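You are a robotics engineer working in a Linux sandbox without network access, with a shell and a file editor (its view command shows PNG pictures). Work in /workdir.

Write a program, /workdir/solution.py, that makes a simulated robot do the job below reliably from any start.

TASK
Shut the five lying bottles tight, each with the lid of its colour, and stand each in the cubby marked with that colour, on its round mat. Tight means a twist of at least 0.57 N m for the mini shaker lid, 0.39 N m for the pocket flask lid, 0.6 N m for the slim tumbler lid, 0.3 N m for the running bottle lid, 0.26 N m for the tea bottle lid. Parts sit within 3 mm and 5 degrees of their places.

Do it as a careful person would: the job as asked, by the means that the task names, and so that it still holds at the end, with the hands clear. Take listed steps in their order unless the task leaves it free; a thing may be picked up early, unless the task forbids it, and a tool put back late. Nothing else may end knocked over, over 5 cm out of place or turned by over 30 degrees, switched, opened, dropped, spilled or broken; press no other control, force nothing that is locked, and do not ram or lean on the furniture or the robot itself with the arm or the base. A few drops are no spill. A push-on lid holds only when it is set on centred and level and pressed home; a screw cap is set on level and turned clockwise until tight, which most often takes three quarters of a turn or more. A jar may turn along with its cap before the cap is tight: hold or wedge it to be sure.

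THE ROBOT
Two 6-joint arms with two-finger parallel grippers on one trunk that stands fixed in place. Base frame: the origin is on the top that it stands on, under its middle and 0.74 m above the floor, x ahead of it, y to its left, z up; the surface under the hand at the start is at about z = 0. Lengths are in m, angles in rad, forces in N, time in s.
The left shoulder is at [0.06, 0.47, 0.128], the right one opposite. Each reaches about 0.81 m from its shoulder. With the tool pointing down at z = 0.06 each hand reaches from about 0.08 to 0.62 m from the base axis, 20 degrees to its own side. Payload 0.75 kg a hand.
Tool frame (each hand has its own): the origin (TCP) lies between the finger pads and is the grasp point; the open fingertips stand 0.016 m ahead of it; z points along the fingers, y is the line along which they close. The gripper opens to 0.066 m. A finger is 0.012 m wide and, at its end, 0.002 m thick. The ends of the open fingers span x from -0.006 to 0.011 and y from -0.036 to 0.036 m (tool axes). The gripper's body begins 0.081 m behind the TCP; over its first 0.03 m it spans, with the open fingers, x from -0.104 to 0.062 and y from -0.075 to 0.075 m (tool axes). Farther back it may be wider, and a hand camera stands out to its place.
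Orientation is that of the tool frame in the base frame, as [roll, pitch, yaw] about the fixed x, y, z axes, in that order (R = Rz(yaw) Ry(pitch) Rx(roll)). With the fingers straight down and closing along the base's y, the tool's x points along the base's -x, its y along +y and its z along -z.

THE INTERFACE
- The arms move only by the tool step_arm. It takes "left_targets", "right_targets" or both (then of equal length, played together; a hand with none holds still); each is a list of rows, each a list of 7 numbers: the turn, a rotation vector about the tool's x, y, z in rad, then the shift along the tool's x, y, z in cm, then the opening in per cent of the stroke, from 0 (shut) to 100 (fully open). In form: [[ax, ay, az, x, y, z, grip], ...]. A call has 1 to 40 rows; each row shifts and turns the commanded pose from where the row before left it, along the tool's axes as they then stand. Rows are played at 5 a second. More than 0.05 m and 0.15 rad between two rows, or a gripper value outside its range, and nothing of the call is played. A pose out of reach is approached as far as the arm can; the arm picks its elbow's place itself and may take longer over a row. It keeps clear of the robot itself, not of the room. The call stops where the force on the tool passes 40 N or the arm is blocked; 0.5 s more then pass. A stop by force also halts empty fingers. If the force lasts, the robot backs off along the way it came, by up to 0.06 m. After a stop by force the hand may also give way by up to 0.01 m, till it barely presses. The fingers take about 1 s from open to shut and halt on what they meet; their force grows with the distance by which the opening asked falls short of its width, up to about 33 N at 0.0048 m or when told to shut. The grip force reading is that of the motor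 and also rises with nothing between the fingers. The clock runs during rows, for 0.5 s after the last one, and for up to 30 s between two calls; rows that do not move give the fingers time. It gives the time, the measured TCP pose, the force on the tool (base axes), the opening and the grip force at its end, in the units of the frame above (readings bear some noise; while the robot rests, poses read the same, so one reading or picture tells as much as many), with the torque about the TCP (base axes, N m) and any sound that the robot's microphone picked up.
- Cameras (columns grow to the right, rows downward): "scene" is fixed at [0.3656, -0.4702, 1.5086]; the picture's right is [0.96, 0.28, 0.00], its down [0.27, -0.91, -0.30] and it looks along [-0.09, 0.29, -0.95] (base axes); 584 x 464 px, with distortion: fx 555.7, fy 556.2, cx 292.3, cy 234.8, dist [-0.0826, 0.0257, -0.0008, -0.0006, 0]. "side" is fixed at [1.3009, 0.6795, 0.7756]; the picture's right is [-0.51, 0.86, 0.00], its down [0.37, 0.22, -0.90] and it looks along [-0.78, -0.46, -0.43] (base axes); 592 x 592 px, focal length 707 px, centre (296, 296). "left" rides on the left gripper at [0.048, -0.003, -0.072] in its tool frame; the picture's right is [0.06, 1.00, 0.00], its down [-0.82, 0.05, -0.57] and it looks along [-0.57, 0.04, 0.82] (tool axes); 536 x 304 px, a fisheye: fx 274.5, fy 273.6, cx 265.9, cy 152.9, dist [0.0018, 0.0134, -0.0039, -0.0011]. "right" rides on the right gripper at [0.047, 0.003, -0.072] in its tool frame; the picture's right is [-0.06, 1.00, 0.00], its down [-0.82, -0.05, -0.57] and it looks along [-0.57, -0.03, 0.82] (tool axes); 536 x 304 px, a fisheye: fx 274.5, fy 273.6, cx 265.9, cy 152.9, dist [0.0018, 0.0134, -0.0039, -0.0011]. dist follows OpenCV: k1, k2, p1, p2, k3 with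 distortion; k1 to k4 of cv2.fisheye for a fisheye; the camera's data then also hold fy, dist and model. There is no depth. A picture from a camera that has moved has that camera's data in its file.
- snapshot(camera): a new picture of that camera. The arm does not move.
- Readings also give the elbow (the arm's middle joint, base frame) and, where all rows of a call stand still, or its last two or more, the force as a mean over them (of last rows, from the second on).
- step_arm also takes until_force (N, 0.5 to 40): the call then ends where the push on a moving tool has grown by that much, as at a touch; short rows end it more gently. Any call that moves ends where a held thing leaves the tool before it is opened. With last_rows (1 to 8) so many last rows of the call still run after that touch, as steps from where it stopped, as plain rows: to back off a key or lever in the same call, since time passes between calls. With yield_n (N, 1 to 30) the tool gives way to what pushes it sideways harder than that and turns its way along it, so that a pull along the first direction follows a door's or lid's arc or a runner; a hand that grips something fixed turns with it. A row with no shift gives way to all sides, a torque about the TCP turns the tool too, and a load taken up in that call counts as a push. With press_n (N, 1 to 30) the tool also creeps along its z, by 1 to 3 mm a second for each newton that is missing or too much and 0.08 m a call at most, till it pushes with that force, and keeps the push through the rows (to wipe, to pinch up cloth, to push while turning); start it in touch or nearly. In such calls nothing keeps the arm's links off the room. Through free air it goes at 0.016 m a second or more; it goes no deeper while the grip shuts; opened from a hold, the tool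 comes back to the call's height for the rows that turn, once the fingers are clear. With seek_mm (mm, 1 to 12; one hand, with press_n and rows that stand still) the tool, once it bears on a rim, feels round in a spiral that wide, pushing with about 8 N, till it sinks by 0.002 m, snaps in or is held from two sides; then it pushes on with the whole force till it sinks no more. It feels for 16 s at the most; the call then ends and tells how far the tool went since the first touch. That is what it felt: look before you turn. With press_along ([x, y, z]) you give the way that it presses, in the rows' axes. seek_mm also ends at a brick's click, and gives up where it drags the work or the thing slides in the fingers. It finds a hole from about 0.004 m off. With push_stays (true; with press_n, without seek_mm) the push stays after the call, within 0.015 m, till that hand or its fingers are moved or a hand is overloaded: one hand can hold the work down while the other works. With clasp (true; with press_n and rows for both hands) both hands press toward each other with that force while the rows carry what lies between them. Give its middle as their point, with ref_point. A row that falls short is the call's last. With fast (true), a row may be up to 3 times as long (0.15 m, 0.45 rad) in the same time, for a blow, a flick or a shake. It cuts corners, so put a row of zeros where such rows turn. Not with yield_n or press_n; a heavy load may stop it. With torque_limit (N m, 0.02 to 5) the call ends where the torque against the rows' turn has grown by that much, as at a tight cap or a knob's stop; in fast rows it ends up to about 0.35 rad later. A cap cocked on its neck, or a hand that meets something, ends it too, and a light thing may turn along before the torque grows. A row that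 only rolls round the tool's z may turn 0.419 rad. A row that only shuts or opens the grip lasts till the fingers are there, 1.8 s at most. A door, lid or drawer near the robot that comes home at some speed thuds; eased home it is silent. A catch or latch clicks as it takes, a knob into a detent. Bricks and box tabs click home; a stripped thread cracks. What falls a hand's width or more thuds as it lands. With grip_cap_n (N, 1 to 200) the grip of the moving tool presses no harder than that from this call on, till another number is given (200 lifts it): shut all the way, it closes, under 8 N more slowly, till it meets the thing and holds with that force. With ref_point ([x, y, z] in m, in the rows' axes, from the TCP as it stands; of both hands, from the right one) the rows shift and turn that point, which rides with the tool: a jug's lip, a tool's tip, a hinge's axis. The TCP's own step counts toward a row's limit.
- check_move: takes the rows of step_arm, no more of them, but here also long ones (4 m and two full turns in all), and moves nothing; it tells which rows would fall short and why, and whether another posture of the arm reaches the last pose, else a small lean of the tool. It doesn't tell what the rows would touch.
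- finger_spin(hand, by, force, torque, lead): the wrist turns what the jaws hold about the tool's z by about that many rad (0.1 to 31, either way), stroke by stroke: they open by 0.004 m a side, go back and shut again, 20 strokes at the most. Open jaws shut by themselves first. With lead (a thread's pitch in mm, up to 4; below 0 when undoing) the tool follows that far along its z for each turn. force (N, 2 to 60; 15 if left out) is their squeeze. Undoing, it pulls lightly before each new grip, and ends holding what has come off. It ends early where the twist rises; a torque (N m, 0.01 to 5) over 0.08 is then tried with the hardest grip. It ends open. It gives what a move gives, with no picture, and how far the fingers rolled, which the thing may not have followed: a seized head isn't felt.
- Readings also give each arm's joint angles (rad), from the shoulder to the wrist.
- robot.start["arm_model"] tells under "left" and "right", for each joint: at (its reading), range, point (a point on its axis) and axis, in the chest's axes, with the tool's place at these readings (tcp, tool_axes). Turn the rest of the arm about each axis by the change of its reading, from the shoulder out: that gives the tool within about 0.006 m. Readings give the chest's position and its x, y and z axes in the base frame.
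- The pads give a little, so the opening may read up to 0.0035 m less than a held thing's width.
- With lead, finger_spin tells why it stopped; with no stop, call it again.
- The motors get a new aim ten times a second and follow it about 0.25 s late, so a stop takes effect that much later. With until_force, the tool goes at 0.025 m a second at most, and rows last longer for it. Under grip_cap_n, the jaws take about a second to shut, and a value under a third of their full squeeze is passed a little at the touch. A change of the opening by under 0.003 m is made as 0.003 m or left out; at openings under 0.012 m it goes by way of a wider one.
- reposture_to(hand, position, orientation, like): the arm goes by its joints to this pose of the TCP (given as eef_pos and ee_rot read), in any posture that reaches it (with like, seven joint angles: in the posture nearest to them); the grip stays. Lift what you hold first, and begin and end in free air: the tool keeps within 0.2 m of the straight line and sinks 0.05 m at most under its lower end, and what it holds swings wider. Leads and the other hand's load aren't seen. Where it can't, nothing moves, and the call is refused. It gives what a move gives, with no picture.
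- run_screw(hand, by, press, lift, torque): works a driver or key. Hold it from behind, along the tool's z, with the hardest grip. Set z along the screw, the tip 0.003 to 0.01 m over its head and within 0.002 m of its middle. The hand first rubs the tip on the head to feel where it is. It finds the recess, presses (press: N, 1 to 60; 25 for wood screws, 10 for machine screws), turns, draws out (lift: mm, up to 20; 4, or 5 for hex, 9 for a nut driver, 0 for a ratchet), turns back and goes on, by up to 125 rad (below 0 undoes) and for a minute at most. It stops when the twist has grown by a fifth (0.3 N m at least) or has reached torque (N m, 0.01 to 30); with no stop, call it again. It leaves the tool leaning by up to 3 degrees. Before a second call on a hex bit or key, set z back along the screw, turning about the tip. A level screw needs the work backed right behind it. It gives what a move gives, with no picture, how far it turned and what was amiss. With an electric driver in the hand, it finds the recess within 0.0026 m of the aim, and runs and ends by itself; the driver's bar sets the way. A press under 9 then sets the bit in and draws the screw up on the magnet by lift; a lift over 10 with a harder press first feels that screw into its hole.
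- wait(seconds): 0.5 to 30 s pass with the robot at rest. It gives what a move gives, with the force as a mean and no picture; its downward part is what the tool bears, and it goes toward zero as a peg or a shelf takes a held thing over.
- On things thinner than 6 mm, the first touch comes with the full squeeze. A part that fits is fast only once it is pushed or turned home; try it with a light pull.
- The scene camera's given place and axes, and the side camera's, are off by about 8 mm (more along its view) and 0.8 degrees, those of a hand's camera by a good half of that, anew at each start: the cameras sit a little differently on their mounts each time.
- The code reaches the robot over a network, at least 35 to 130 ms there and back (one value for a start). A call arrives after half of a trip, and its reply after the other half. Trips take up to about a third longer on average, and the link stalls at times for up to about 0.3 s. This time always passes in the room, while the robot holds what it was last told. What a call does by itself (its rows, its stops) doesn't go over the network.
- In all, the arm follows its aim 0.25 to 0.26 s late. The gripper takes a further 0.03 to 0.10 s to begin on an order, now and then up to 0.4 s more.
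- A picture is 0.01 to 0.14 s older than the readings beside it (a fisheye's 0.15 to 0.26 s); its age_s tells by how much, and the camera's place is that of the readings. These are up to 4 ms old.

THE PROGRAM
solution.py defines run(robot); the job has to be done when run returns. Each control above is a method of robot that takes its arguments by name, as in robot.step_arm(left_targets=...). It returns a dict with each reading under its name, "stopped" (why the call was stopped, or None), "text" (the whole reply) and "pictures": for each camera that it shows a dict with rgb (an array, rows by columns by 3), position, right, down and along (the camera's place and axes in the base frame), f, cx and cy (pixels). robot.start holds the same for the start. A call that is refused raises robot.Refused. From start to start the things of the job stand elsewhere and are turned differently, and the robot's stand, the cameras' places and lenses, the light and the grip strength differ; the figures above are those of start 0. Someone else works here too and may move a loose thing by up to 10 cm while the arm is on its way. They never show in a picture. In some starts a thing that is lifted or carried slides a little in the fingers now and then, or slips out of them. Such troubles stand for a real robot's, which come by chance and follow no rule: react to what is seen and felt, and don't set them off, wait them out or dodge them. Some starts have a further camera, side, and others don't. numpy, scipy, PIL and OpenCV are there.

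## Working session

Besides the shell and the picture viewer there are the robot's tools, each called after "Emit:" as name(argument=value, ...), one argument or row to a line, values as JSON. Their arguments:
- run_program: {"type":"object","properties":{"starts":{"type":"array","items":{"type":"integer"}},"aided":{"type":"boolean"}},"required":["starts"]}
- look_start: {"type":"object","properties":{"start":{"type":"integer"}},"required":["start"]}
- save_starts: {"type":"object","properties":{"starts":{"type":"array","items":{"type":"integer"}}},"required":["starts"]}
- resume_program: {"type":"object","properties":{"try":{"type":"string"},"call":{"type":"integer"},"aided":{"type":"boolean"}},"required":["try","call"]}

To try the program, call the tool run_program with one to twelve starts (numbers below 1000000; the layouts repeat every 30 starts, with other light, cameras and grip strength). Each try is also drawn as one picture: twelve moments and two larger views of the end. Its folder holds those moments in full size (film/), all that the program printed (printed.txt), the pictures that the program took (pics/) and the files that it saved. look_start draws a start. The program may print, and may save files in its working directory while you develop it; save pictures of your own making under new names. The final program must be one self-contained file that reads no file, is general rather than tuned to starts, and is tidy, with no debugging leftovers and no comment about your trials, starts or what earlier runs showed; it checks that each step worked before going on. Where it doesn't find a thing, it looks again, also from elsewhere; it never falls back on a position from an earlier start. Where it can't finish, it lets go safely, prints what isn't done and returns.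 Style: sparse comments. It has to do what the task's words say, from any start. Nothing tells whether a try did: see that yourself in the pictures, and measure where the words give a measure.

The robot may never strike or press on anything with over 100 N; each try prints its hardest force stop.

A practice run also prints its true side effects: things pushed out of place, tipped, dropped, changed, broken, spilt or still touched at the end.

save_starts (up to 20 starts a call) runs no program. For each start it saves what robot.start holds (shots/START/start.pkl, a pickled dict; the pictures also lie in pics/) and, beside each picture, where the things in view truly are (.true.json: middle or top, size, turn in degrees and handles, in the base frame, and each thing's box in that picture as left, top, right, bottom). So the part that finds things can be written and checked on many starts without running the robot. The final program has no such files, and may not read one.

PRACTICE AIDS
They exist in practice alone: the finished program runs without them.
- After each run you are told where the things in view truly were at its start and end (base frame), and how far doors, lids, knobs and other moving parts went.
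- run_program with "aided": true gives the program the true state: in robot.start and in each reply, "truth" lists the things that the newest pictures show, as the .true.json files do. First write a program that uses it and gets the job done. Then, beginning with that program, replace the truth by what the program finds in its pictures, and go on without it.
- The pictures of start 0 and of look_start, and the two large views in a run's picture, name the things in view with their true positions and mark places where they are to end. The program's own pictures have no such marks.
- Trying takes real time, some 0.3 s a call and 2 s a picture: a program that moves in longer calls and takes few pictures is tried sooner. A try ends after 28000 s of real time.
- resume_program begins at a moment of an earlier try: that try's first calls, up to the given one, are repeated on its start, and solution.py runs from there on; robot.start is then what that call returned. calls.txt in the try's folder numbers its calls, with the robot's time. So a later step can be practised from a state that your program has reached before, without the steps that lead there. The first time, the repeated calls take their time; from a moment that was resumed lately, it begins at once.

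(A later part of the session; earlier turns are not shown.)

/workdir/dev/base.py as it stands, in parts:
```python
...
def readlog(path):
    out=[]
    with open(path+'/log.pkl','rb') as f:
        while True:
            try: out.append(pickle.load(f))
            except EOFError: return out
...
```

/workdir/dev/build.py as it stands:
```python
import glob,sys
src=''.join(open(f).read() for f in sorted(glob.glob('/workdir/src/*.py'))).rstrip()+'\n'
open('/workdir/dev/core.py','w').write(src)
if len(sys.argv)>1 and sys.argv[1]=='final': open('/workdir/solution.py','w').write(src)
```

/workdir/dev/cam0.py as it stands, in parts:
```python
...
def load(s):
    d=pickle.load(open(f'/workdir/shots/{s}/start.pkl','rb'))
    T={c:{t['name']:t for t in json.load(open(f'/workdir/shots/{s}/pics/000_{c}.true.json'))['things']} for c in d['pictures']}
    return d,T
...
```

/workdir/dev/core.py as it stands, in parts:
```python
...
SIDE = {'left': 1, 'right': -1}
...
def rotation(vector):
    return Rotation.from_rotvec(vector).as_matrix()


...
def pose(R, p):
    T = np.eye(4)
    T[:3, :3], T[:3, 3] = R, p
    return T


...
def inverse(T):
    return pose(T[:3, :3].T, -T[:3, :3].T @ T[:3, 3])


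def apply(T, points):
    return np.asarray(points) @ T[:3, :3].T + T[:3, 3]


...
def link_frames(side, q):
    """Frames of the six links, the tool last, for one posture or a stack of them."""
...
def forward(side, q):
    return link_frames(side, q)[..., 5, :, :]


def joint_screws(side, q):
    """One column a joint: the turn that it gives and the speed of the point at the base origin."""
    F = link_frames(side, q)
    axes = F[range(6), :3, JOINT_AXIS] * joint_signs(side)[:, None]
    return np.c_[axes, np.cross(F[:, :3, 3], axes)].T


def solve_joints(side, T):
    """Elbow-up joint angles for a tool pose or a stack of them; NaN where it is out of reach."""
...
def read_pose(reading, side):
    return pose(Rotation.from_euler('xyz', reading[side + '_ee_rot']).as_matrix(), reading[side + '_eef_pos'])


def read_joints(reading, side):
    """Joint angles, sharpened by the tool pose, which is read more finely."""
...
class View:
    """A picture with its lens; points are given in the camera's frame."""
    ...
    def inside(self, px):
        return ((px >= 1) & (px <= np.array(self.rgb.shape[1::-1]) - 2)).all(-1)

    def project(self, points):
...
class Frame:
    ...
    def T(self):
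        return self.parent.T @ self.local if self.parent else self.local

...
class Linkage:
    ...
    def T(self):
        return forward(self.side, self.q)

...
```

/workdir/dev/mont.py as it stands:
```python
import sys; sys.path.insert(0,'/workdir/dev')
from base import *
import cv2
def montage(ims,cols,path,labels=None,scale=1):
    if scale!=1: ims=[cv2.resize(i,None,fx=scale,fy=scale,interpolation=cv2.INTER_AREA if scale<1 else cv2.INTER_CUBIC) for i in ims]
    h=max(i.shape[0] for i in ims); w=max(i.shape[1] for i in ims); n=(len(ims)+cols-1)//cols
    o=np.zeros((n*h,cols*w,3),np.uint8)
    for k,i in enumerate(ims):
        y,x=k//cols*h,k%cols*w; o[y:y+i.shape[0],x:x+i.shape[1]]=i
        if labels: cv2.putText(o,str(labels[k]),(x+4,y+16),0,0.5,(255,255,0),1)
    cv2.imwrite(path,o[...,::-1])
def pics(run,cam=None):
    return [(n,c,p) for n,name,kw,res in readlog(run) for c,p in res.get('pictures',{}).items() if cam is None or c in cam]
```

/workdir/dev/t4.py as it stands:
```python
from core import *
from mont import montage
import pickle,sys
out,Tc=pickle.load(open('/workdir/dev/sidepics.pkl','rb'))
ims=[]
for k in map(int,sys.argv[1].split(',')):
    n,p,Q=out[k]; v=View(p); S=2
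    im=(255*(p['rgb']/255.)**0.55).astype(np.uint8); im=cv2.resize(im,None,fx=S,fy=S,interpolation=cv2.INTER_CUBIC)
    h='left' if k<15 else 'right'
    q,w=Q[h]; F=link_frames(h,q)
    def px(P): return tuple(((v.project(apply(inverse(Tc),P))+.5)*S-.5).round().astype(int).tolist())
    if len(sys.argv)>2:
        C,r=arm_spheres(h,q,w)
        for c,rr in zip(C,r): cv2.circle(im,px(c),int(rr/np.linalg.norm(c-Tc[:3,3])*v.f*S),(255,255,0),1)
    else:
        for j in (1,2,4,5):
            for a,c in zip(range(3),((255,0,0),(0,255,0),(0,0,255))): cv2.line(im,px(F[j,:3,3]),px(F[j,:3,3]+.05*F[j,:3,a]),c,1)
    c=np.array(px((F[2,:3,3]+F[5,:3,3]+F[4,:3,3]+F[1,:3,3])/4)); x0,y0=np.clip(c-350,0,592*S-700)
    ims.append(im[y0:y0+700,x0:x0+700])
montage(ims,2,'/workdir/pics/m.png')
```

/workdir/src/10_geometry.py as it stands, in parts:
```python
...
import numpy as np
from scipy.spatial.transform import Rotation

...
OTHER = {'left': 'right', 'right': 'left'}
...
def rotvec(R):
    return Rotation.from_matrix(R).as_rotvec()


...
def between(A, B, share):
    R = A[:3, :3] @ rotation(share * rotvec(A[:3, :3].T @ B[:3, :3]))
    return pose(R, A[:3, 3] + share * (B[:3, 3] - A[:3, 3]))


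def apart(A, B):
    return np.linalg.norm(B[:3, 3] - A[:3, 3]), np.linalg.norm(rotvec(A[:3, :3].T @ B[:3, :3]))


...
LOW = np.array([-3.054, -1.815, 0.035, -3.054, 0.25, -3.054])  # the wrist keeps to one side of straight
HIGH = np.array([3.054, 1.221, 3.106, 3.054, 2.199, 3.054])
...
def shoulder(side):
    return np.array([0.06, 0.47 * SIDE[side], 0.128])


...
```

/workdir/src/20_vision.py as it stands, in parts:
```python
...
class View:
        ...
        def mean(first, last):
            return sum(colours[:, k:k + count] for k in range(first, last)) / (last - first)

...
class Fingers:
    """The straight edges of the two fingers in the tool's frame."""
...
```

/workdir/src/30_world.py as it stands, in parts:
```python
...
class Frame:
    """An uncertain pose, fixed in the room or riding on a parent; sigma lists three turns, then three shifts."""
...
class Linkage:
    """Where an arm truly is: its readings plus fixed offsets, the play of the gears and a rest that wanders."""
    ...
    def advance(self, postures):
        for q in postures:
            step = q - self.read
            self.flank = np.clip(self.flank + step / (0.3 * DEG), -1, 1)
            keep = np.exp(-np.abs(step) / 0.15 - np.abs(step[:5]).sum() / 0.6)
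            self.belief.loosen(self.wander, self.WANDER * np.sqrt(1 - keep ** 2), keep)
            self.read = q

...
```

View /workdir/pics/m.png

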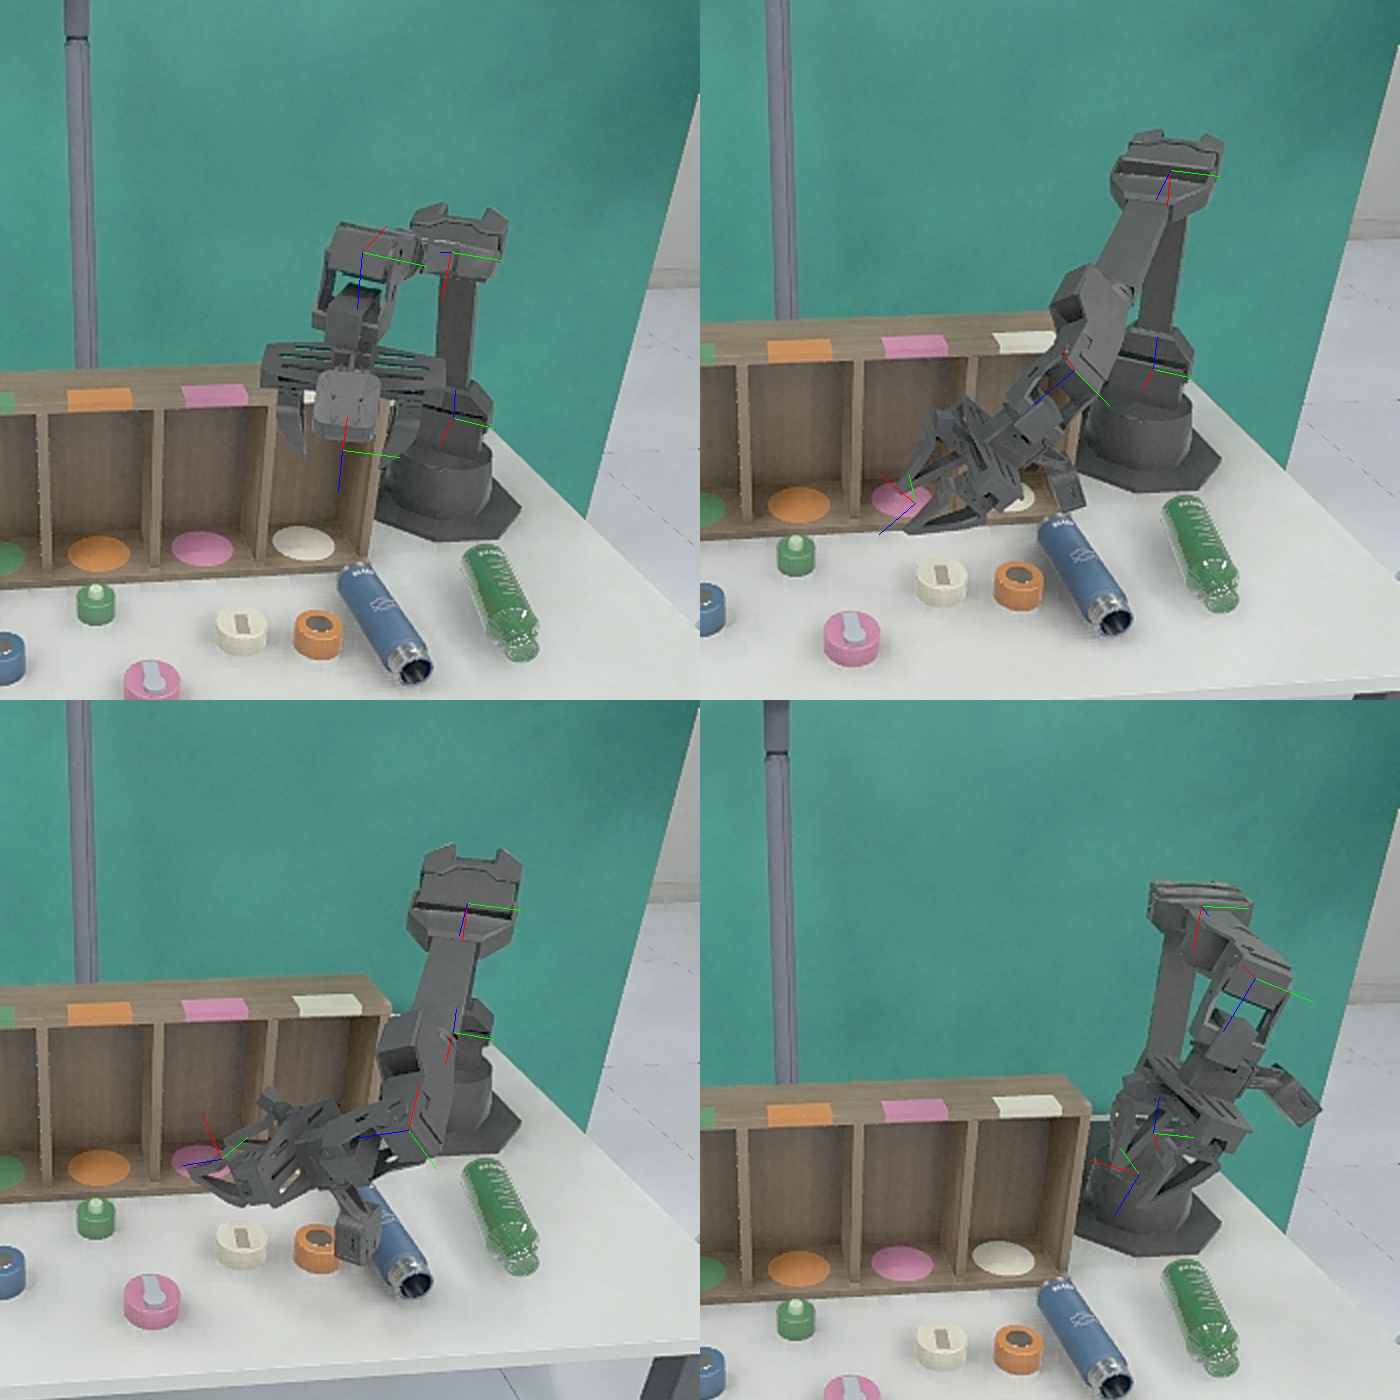

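```bash
cd /workdir/dev; cat > carve.py <<'EOF'
from core import *
from mont import montage
import pickle
out,Tc=pickle.load(open('/workdir/dev/sidepics.pkl','rb'))
BOX={1:((-.07,.13),(-.08,.08),(-.06,.37)),2:((-.07,.07),(-.08,.08),(-.06,.25)),3:((-.06,.06),(-.06,.06),(.15,.35)),4:((-.06,.06),(-.06,.06),(-.05,.12)),5:((-.13,.09),(-.1,.1),(-.16,.03))}
res=.002; ims=[]; H={}
for j,b in BOX.items():
    g=np.stack(np.meshgrid(*[np.arange(a,c,res) for a,c in b],indexing='ij'),-1); P=g.reshape(-1,3); bad=np.zeros(len(P),int)
    for n,p,Q in out:
        v=View(p); im=p['rgb'].astype(float); dark=((im.max(-1)-im.min(-1))<14)&(im.max(-1)<105)|(im.max(-1)<45)
        dark=cv2.dilate(dark.astype(np.uint8),np.ones((2,2)))
        for h in SIDE:
            F=link_frames(h,Q[h][0]); i=np.nonzero(bad<2)[0]; px=v.project(apply(inverse(Tc)@F[j],P[i])); ok=v.inside(px); px=px[ok].round().astype(int)
            bad[i[ok]]+=dark[px[:,1],px[:,0]]==0
    occ=(bad<2).reshape(g.shape[:3]); H[j]=P[bad<2]
    for ax,(u,w) in ((1,(0,2)),(0,(1,2)),(2,(0,1))):
        d=occ.sum(ax).T; im=np.where(d>0,80+d*3,0).clip(0,255).astype(np.uint8); im=cv2.resize(im,None,fx=2,fy=2,interpolation=0); im=np.dstack([im]*3)
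        for t in np.arange(-.2,.4,.02):
            x=int(round((t-b[u][0])/res*2)); y=int(round((t-b[w][0])/res*2)); c=(255,0,0) if abs(t)<1e-6 else (0,120,0) if abs(t*10-round(t*10))>1e-6 else (0,0,255)
            if 0<=x<im.shape[1]: im[::3,x]=c
            if 0<=y<im.shape[0]: im[y,::3]=c
        ims.append(im)
pickle.dump(H,open('hull.pkl','wb'))
rowsA=np.hstack([np.pad(i,((0,440-i.shape[0]),(0,10),(0,0))) for i in ims[:6]]); rowsB=np.hstack([np.pad(i,((0,220-i.shape[0]),(0,10),(0,0))) for i in ims[6:]])
W=max(rowsA.shape[1],rowsB.shape[1]); cv2.imwrite('/workdir/pics/m.png',np.vstack([np.pad(r,((0,0),(0,W-r.shape[1]),(0,0))) for r in (rowsA,rowsB)])[...,::-1])
EOF
time python3 carve.py
```

```text
real	0m16.642s
user	0m31.178s
sys	0m0.442s
```

View /workdir/pics/m.png

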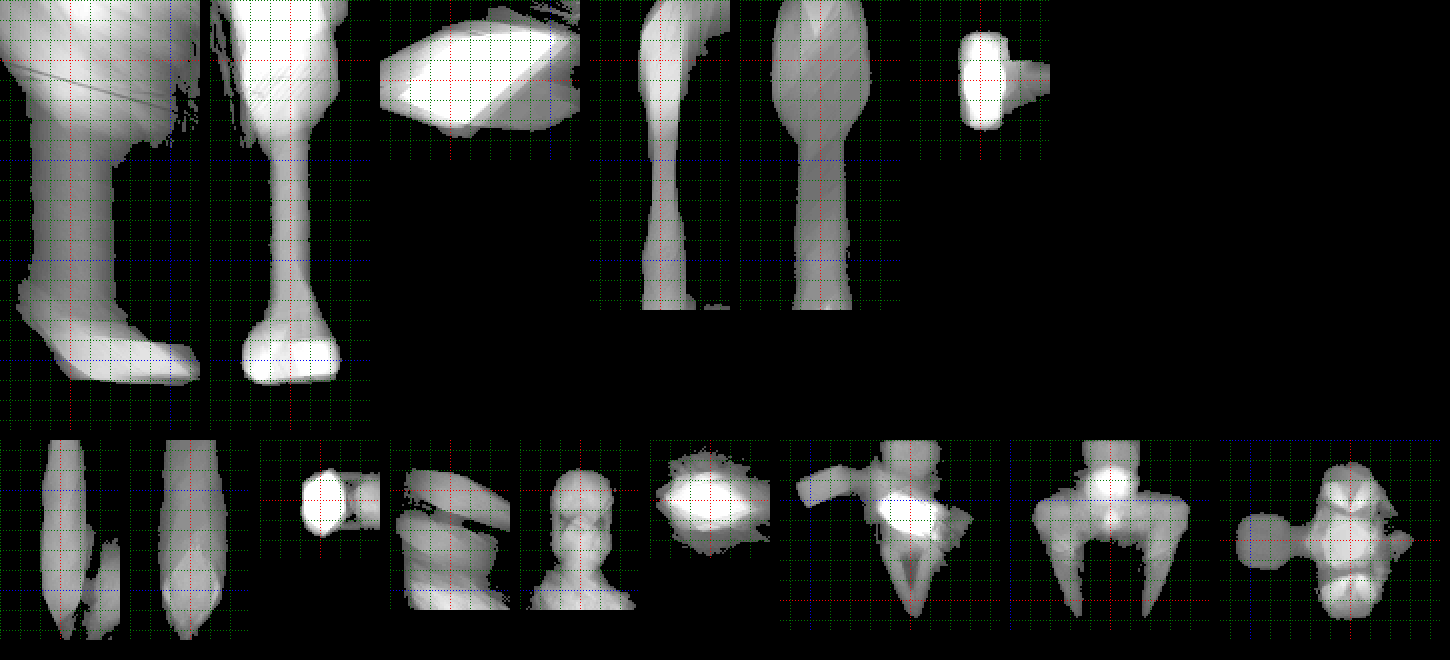

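```bash
cd /workdir/dev; cat > t5.py <<'EOF'
import pickle,numpy as np,cv2
H=pickle.load(open('hull.pkl','rb')); P=H[5]*1000
ims=[]
for u,w,sel in ((0,2,abs(P[:,1])<25),(0,2,abs(P[:,1])>=25),(1,2,P[:,0]>-40),(0,1,P[:,2]>-110)):
    h,_,_=np.histogram2d(P[sel,w],P[sel,u],[np.arange(-161,101 if w==1 else 41,2),np.arange(-131,101,2)])
    im=np.where(h>0,60+h*6,0).clip(0,255).astype(np.uint8); im=np.dstack([cv2.resize(im,None,fx=5,fy=5,interpolation=0)]*3)
    for t in range(-160,100,10):
        c=(0,0,255) if t==0 else (255,0,0) if t%50==0 else (0,130,0)
        x=int((t+131)*2.5); y=int((t+161)*2.5)
        if x>=0: im[::3,x]=c
        if y<im.shape[0]: im[y,::3]=c
    ims.append(im[-500:])
cv2.imwrite('/workdir/pics/m.png',np.vstack([np.hstack(ims[:2]),np.hstack(ims[2:])]))
EOF
python3 t5.py
```

```text
(no output)
```

View /workdir/pics/m.png

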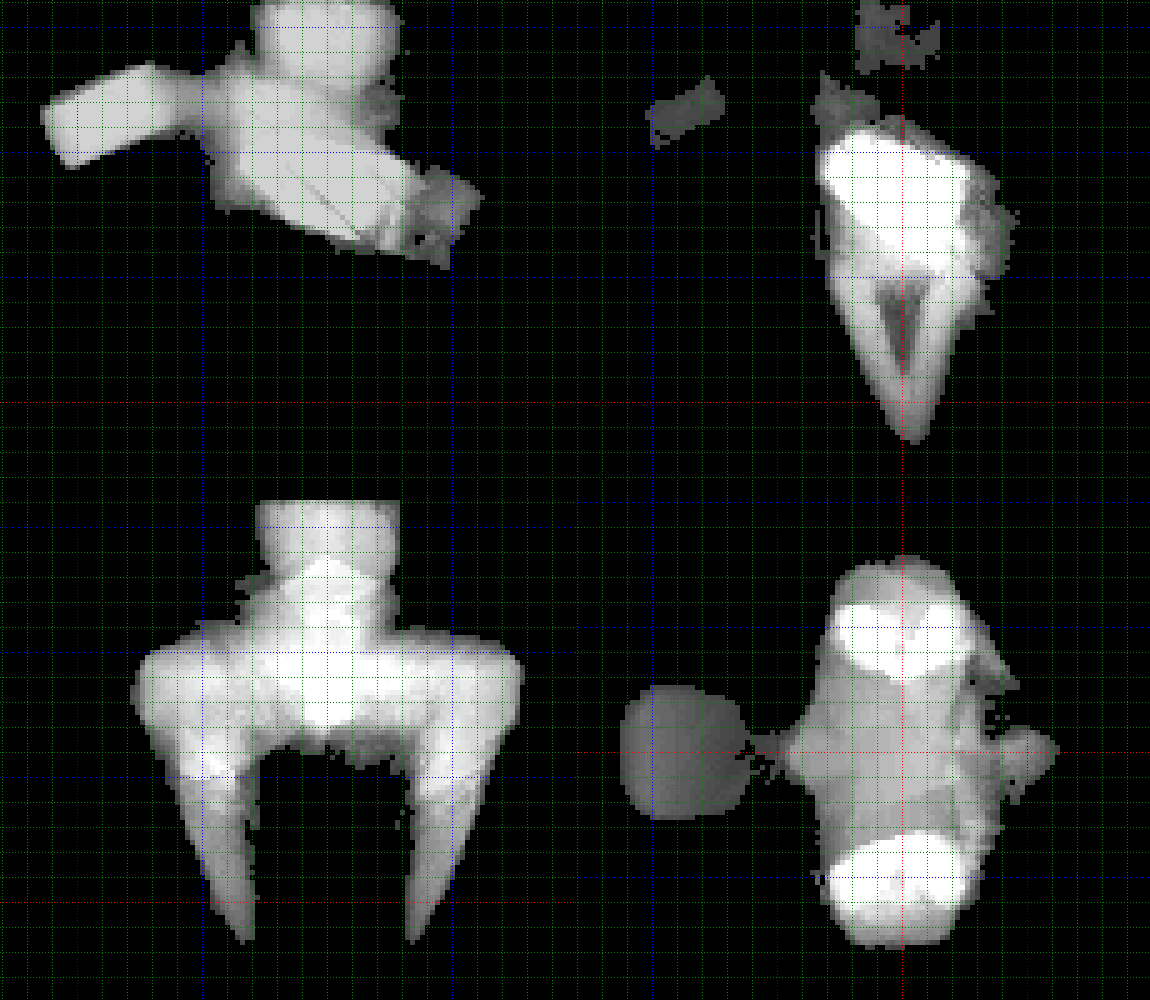

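```bash
cd /workdir/dev; cat fric.py; cat > t6.py <<'EOF'
from core import *
from base import readlog
np.set_printoptions(precision=2,suppress=True,linewidth=200)
L=readlog('/workdir/runs/005_start6'); st=L[0][3]
for h in SIDE:
    C=read_pose(st,h); A=[];Bv=[];Q=[]
    for n,name,kw,res in L:
        if name=='step_arm' and h+'_targets' in kw:
            for r in kw[h+'_targets']: C=C@pose(rotation(r[:3]),np.array(r[3:6])/100)
            q=read_joints(res,h); qc=solve_joints(h,C)
            if np.abs(qc-q).max()>.1 or np.isnan(qc).any(): continue
            S=joint_screws(h,q); p=forward(h,q)[:3,3]; F=np.array(res[h+'_contact_force']); M=np.array(res[h+'_ft_torque'])
            tau=S[:3].T@(M+np.cross(p,F))+S[3:].T@F
            A.append(tau); Bv.append((qc-q)*1000); Q.append(q)
    A=np.array(A);Bv=np.array(Bv)
    for j in range(6):
        k=np.polyfit(A[:,j],Bv[:,j],1); print(h,j,'mrad/Nm',k,'res',np.std(Bv[:,j]-np.polyval(k,A[:,j])).round(2),'range',Bv[:,j].min().round(1),Bv[:,j].max().round(1),'tau',A[:,j].min().round(2),A[:,j].max().round(2))
    if h=='left':
        for a,b in list(zip(A,Bv))[:40]: print(a,b)
EOF
python3 t6.py
```

```text
from base import *
import sys
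def grav(h,q):
    F=frames(h,q); ax=[F[0][:3,2]*-SIDE[h],F[1][:3,1],F[2][:3,1],F[3][:3,2]*-SIDE[h],F[4][:3,1],F[5][:3,2]*-SIDE[h]]
    ap=lambda T,x:T[:3,:3]@x+T[:3,3]
    m=[(1,.8,ap(F[1],[.02,0,.2])),(2,.32,ap(F[2],[0,0,.1])),(3,.41,ap(F[3],[0,0,.25])),(4,.12,ap(F[4],[0,0,.05])),(5,.8,ap(F[5],[-.01,0,-.1]))]
    return np.array([sum(ax[j]@np.cross(c-F[j][:3,3],[0,0,-9.81*w]) for i,w,c in m if i>=j) for j in range(6)])
if __name__=='__main__':
  L=readlog(sys.argv[1])
  for h in ('left','right'):
    cmd=meas(L[0][3],h); qp=joints(L[0][3],h)
    for n,name,kw,res in L:
        if name=='step_arm' and h+'_targets' in kw:
            for r in kw[h+'_targets']: cmd=cmd@pose(expR(r[:3]),np.array(r[3:6])/100)
            q=joints(res,h); near=lambda T:min(ik(h,T) or [q],key=lambda a:abs(a-q).sum()); qc=near(cmd); qm=near(meas(res,h))
            if h=='left' and n<66 or n>84 and n<126: print(n,'move',((qm-qp)*1000).round().astype(int),'cmd-meas',((qc-qm)*1000).round().astype(int),'grav',grav(h,q)[1:5].round(1))
            qp=qm
left 0 mrad/Nm [-0.83 -1.87] res 3.8 range -8.2 4.8 tau -0.82 1.74
left 1 mrad/Nm [-3.96 -4.41] res 9.91 range -29.2 10.1 tau -1.26 1.13
left 2 mrad/Nm [-2.39  0.31] res 5.57 range -14.7 17.7 tau -3.75 3.03
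left 3 mrad/Nm [-6.77  4.82] res 4.34 range -5.6 18.5 tau -0.61 0.54
left 4 mrad/Nm [ 0.55 -0.  ] res 2.94 range -8.6 6.1 tau -2.86 1.93
left 5 mrad/Nm [-39.46  -3.66] res 3.67 range -18.0 4.9 tau -0.17 0.15
[-0.26  0.21  2.63 -0.03  1.43  0.06] [-2.59  0.09 -1.61  2.86 -0.38 -0.88]
[0.19 0.25 2.52 0.13 1.33 0.01] [-2.44  0.27 -1.29  2.7  -0.02 -0.95]
[0.   0.22 2.16 0.01 1.14 0.07] [-2.23 -0.3  -0.06  2.81 -1.61 -0.78]
[0.5  0.06 1.38 0.28 0.86 0.  ] [-2.05 -0.12  0.2   2.95 -0.55 -0.52]
[ 0.06 -0.09  1.44  0.03  1.    0.04] [-2.05 -0.65  1.04  2.95 -0.89 -0.52]
[0.37 0.2  1.54 0.2  0.91 0.04] [-2.26 -2.25  2.22  2.85 -0.45 -0.68]
[ 0.15  0.63  3.03 -0.25  1.68 -0.09] [-0.66 -6.03  5.6   8.55 -1.47  1.07]
[-0.29 -0.54  0.78 -0.16  1.05  0.07] [  0.17 -10.38  13.57   9.15  -8.59  -1.35]
[-0.19 -0.35 -3.75  0.04 -2.86  0.13] [  1.99 -29.15   8.54   6.85  -2.3   -4.28]
[-0.15  0.68 -0.41 -0.21 -0.65 -0.1 ] [  1.01 -22.49   2.58   7.38  -5.58   4.9 ]
[ 0.21  0.29  0.17  0.04 -0.07  0.05] [  0.82 -20.4    4.06  12.33  -4.54 -10.  ]
[-0.29 -0.28 -2.   -0.13 -1.45  0.15] [  0.74 -20.19   4.2   11.82  -1.69  -7.67]
[-0.51 -0.08 -1.56 -0.1  -1.19  0.11] [  0.29 -19.56   4.23  13.81  -3.34 -11.7 ]
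[ 0.25 -1.26 -1.22  0.03 -0.23 -0.12] [ 0.79 -0.96  8.3  11.97 -4.43  3.16]
[-0.48  0.86 -2.36  0.27 -1.57 -0.17] [ -5.21 -24.88  10.76  18.46  -1.52  -3.14]
[ 1.74 -0.39  2.02 -0.61  1.74  0.09] [-1.9  -1.9  -3.91 15.81  4.   -7.57]
[ 1.03  0.15  2.65 -0.56  1.93  0.09] [  4.8   -0.13  -9.33   6.17   6.12 -12.99]
[-0.82  0.77 -2.5   0.54 -1.96  0.08] [ -4.09 -26.31  17.7    0.24  -3.33 -17.99]
[-0.34  0.14 -2.86  0.37 -2.09 -0.1 ] [ -6.81 -13.89   3.27   1.81   0.85  -2.47]
[0.09 0.87 2.98 0.17 1.52 0.09] [ -7.56   4.13 -10.57   3.65   2.24 -14.47]
[0.11 0.32 1.25 0.17 0.77 0.07] [-6.65  1.61 -9.68  2.32  0.96 -9.08]
[ 0.01 -1.17 -1.49 -0.14 -0.24 -0.13] [-5.81  8.1   4.38  4.29 -0.36  1.57]
[ 0.52 -0.6   0.18  0.08  0.52 -0.14] [-4.84  7.92 -0.78  3.23  0.96  0.98]
[ 0.28 -0.3   0.91 -0.02  0.76 -0.13] [-5.32 10.14 -4.92  3.14  2.35  0.57]
[ 0.28  0.28  2.6  -0.05  1.49 -0.09] [-6.61  8.95 -8.45  3.21  0.25 -0.33]
[ 0.35 -0.04  2.23  0.    1.57 -0.1 ] [ -6.34   9.34 -13.13   3.     2.74  -0.18]
[ 0.57  0.51  2.67  0.14  1.51 -0.09] [-5.79  5.78 -8.1   3.11  1.3   0.28]
[ 0.19  0.43  0.73 -0.05  0.31 -0.11] [-5.18  2.46 -3.38  3.03 -0.42 -0.18]
[ 0.44  0.02  0.3   0.1   0.21 -0.11] [-4.7  -0.57  0.72  3.11 -1.5   0.24]
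[ 0.02 -0.69 -1.83 -0.09 -0.76 -0.1 ] [-3.69 -2.59  3.79  2.81  2.78  1.05]
[ 0.19 -0.73 -2.55  0.06 -1.34 -0.04] [-8.16 -4.51  4.42  2.62  2.36 -4.8 ]
[-0.19 -0.42 -2.29  0.03 -1.22  0.1 ] [-5.11 -5.74  2.24  1.47  1.49 -8.63]
[ 0.04 -0.05 -0.46 -0.03 -0.28 -0.02] [ 0.02 -3.85 -0.21  2.35  2.32 -3.7 ]
[-0.13 -0.01 -0.76 -0.29 -0.49 -0.14] [ 4.53 -2.66 -1.83  2.95  2.55  0.85]
[-0.08  0.76  0.58 -0.15 -0.12 -0.08] [ 4.73 -4.16 -7.08  2.54  5.12  1.24]
[-0.35  1.1   0.97 -0.29 -0.06 -0.06] [  4.29  -7.06 -10.42   3.07   5.75   1.11]
[-0.12  0.73  0.81 -0.17  0.12 -0.05] [ 4.07 -4.69 -6.08  3.12 -0.18  0.75]
[-0.13  0.22 -0.14 -0.24 -0.17 -0.11] [ 4.56 -2.43 -1.64  3.09 -0.53  0.85]
[ 0.21  1.13  1.05  0.25 -0.1   0.11] [ -0.48  -8.2  -14.66  -5.65   2.08  -7.95]
right 0 mrad/Nm [-0.78 -0.63] res 3.68 range -6.5 8.2 tau -1.13 2.1
right 1 mrad/Nm [-0.96 -6.8 ] res 6.93 range -20.1 6.7 tau -1.02 1.44
right 2 mrad/Nm [-1.95  1.28] res 5.4 range -21.4 14.8 tau -3.47 3.1
right 3 mrad/Nm [-9.14 -3.45] res 3.65 range -10.5 6.1 tau -0.86 0.48
right 4 mrad/Nm [ 0.28 -2.91] res 4.41 range -13.2 6.8 tau -2.42 1.96
right 5 mrad/Nm [-51.74   0.32] res 3.57 range -14.0 8.9 tau -0.18 0.14
```

```bash
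cd /workdir; cat > src/40_motion.py <<'EOF'
# ---------------------------------------------------------------- clearance and routes

class Trouble(Exception):
    """A step did not go as it should."""


def arm_cover():
    """Spheres round the links, in mm: link, x, y, z, radius, and the way they slide as the fingers open."""
    rows = []
    for s in (1, -1):
        rows += [(1, 60 * t, 27 * s, 300 * t, 25, 0) for t in np.linspace(0.3, 1, 6)]
        rows += [(2, 0, (28 - 22 * t) * s, 200 * t, 23, 0) for t in np.linspace(0.2, 1, 5)]
        rows += [(3, 3, 10 * s, z, 26, 0) for z in (235, 268, 300)]
        rows += [(5, x, y * s, -92, 20, 0) for x in (-12, 8) for y in (20, 57)]
        rows += [(5, -97, 10 * s, -111, 17, 0), (5, -75, 10 * s, -119, 16, 0)]
        rows += [(5, x, y * s, z, r, s) for x, y, z, r in (
            (4, 3, 12, 5), (4, 5, 2, 7), (2, 9, -13, 11), (-6, 12, -31, 12), (8, 12, -31, 12),
            (-14, 15, -52, 14), (15, 15, -52, 14), (0, 18, -68, 18))]
    rows += [(4, 0, 0, 35, 32, 0), (5, 0, 0, -140, 30, 0), (5, -8, 0, -105, 33, 0), (5, -48, 0, -118, 16, 0),
             (5, 50, 0, -80, 14, 0), (5, 30, 0, -82, 16, 0)]
    rows = np.array(rows)
    return rows[:, 0].astype(int), rows[:, 1:4] / 1000, rows[:, 4] / 1000, rows[:, 5]


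COVER_LINK, COVER_AT, COVER_RADIUS, COVER_SLIDE = arm_cover()


def arm_spheres(side, q, width):
    F = link_frames(side, q)[..., COVER_LINK, :3, :]
    at = COVER_AT + np.outer(COVER_SLIDE, Y) * width / 2
    return np.einsum('...ij,...j->...i', F[..., :3], at) + F[..., 3], COVER_RADIUS


class Space:
    """How far one arm and its load stay from the table, the rack, the things and the other arm."""
    TOUCH = 0.012  # allowance for what is meant to come near the table or the cubby's floor
    SPAN = 0.67

    def __init__(self, side, width, rack, things, other=None, load=None):
        self.side, self.width, self.other = side, width, other
        self.rack, self.things = (inverse(rack.T), rack.shape), [(inverse(T), shape) for T, shape in things]
        self.load = np.zeros((0, 4))
        if load:
            T, shape = load
            self.load = np.c_[apply(T, shape.spheres()[:, :3]), shape.spheres()[:, 3]]

    def gap(self, postures, landing=False):
        postures = np.asarray(postures)
        gaps = np.full(postures.shape[:-1], -1.0)
        valid = ((postures > LOW) & (postures < HIGH)).all(-1)
        q = postures[valid]
        if len(q):
            gaps[valid] = np.concatenate([self.measure(q[k:k + 300], landing) for k in range(0, len(q), 300)])
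        return gaps

    def measure(self, q, landing):
        centres, radii = arm_spheres(self.side, q, self.width)
        tool = forward(self.side, q)
        carried = np.einsum('nij,kj->nki', tool[:, :3, :3], self.load[:, :3]) + tool[:, None, :3, 3]
        centres, radii = np.concatenate([centres, carried], 1), np.r_[radii, self.load[:, 3]]
        raised = centres + np.outer(np.r_[0.5 * np.abs(COVER_SLIDE), np.full(len(self.load), 2)], Z) * self.TOUCH * landing
        near = [raised[..., 2], self.SPAN - np.abs(centres[..., 1]),
                self.rack[1].distance(apply(self.rack[0], np.where(centres[..., 2:] < 0.06, raised, centres)))]
        near += [shape.distance(apply(T, centres)) for T, shape in self.things]
        foot = np.hypot(*np.moveaxis(centres[..., :2] - shoulder(self.side)[:2], -1, 0)) - 0.12
        near.append(np.where(np.r_[COVER_LINK > 2, np.ones(len(self.load), bool)], foot, 1))
        if self.other:
            apart_ = cdist(centres.reshape(-1, 3), self.other[0]) - self.other[1]
            near.append(apart_.min(1).reshape(len(q), -1))
        return (np.min(near, 0) - radii).min(1)


def fill(corners, step=0.03):
    """Postures along the straight joint-space legs between corners."""
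    legs = [np.linspace(a, b, 1 + max(1, int(np.ceil((np.abs(b - a) * REACH).max() / step / REACH[0]))))[1:]
            for a, b in zip(corners, corners[1:])]
    return np.vstack([corners[:1]] + legs)


REACH = np.array([0.55, 0.55, 0.45, 0.25, 0.25, 0.12])  # about how far a radian of each joint moves the hand


def route(space, start, goal, margin=0.025, keep_low=False):
    """A short way between two postures, bent by two random corners where the straight one is not clear."""
    ends = space.gap([start, goal])
    rng = np.random.default_rng(0)
    best, least = None, np.inf
    spread = np.array([1, 1, 1, 1.5, 1.2, 1.5])
    corners = np.array([start + (goal - start) / 3, goal + (start - goal) / 3])

    def cost(pair):
        path = fill([start, *pair, goal], 0.04)
        run = np.r_[0, np.cumsum(np.linalg.norm(np.diff(path, axis=0) * REACH, axis=1))]
        wanted = np.minimum(margin, np.minimum(ends[0] + 0.25 * run, ends[1] + 0.25 * (run[-1] - run)) - 0.002)
        short = (wanted - space.gap(path)).clip(0)
        height = forward(space.side, path)[:, 2, 3].mean() * 3 * keep_low
        return run[-1] + height + 30 * short.max() + 5 * short.mean() * len(path) ** 0.5, short.max(), path

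    for attempt in range(700):
        scale = rng.choice([0.05, 0.12, 0.3, 0.6])
        pair = corners + (attempt > 0) * scale * spread * rng.normal(size=(2, 6)) * (rng.random((2, 6)) < 0.5)
        if attempt % 10 == 1:
            pair = np.array([start, goal]) + rng.random() * np.array([0, -0.5, -0.1, 0, 0, 0])
        pair = pair.clip(LOW + 0.02, HIGH - 0.02)
        value, short, path = cost(pair)
        if value < least:
            corners, least, best = pair, value, (short, path)
        if best[0] == 0 and (attempt >= 120 or attempt == 0 and not keep_low):
            break
    if best[0] > margin / 2:
        raise Trouble('no clear way for the %s arm' % space.side)
    return best[1]


def straight(side, A, B):
    distance, angle = apart(A, B)
    shares = np.linspace(0, 1, 2 + int(max(distance / 0.008, angle / 0.04)))
    return solve_joints(side, np.array([between(A, B, share) for share in shares]))


def followable(path):
    return bool(((path > LOW) & (path < HIGH)).all() and np.abs(np.diff(path, axis=0)).max() < 0.4)


# ---------------------------------------------------------------- moving an arm

class Arm:
    FRICTION = np.array([3.4, 9.5, 8, 3.4, 3.4, 5.5]) / 1000  # how far each joint trails its aim
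    FINEST = np.array([0.5, 1, 1, 1.5, 1.5, 3]) / 1000
    OPEN = 0.066

    def __init__(self, world, side):
        self.world, self.side = world, side
        self.linkage = Linkage(world.belief, side, world.reading)
        self.tool = Frame(world.belief, np.eye(4), [0, 0, 0, 0.002, 0.002, 0.002], self.linkage, Fingers(self.width))
        self.lag, self.opening, self.load = np.zeros(6), 100, None

    @property
    def width(self):
        return self.world.reading[self.side + '_width']

    @property
    def force(self):
        return np.array(self.world.reading[self.side + '_contact_force'])

    @property
    def T(self):
        return self.tool.T

    @property
    def q(self):
        return solve_joints(self.side, self.T)

    def spheres(self):
        return arm_spheres(self.side, self.q, self.width)

    def to_read(self, postures):
        """What the joints read when the fingers truly are where these postures put them."""
        return solve_joints(self.side, forward(self.side, postures) @ inverse(self.tool.local)) - self.linkage.error

    def call(self, control, passed=(), **arguments):
        reading = self.world.reading = getattr(self.world.robot, control)(**arguments)
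        self.linkage.advance([*passed, read_joints(reading, self.side)])
        other = self.world.arms[OTHER[self.side]]
        other.linkage.advance([read_joints(reading, other.side)])
        return reading

    def play(self, postures, rest=1, **options):
        """Runs the joints through postures, aiming past them by their friction; gives the reason of a stop."""
        q, aims, lag = self.linkage.read, [self.linkage.read + self.lag], self.lag
        for posture in postures:
            lag = np.clip(lag + self.FRICTION * (posture - q) / self.FINEST, -self.FRICTION, self.FRICTION)
            aims.append(posture + lag)
            q = posture
        poses = forward(self.side, np.array(aims))
        steps = [inverse(A) @ B for A, B in zip(poses, poses[1:])] + [np.eye(4)] * rest
        rows = [[*rotvec(S[:3, :3]).tolist(), *(100 * S[:3, 3]).tolist(), self.opening] for S in steps]
        stopped = self.call('step_arm', postures[:-1], **{self.side + '_targets': rows}, **options)['stopped']
        self.lag = np.clip(aims[-1] - self.linkage.read, -self.FRICTION, self.FRICTION)
        return stopped

    def follow(self, path, speed, **options):
        """Runs along a path of true postures, easing in and out."""
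        path = self.to_read(path)
        path += np.linspace(1, 0, len(path))[:, None] * (self.linkage.read - path[0])
        poses = forward(self.side, path)
        moves = np.array([apart(A, B) for A, B in zip(poses, poses[1:])])
        ticks = np.max([moves[:, 0] / (speed / 5), moves[:, 1] / 0.085, np.abs(np.diff(path, axis=0)).max(1) / 0.13], 0)
        clock = np.r_[0, np.cumsum(ticks + 1e-6)]
        count = int(np.ceil(clock[-1] + 1.5))
        pace = np.minimum(1, np.minimum(np.arange(count) + 1, count - np.arange(count)) / 2.5)
        when = np.cumsum(pace) / pace.sum() * clock[-1]
        postures = np.array([np.interp(when, clock, joint) for joint in path.T]).T
        for part in np.array_split(postures, 1 + count // 39):
            stopped = self.play(part, **options)
            if stopped:
                raise Trouble('the %s arm was stopped: %s' % (self.side, stopped))

    def glide(self, T, speed=0.06, **options):
        path = straight(self.side, self.T, T)
        if not followable(path):
            raise Trouble('the %s arm cannot go straight there' % self.side)
        self.follow(path, speed, **options)

    def travel(self, T, margin=0.025):
        space = self.world.space(self)
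        self.follow(route(space, self.q, solve_joints(self.side, T), margin, bool(self.load)), 0.13 if self.load else 0.17)

    def settle(self, T, within=0.001):
        """Nudges the arm till the tool is at T."""
        for _ in range(5):
            distance, angle = apart(self.T, T)
            if distance < within and angle < 8 * within:
                return
            self.glide(T)

    def grip(self, opening, rows=2, **options):
        self.opening = opening
        self.play([], rows, **options)
EOF
sed -i 's/^from scipy.spatial.transform import Rotation/from scipy.spatial.distance import cdist\nfrom scipy.spatial.transform import Rotation/' src/10_geometry.py
python3 dev/build.py; cd dev; python3 t4.py 2,9,20,26 s
```

```text
(no output)
```

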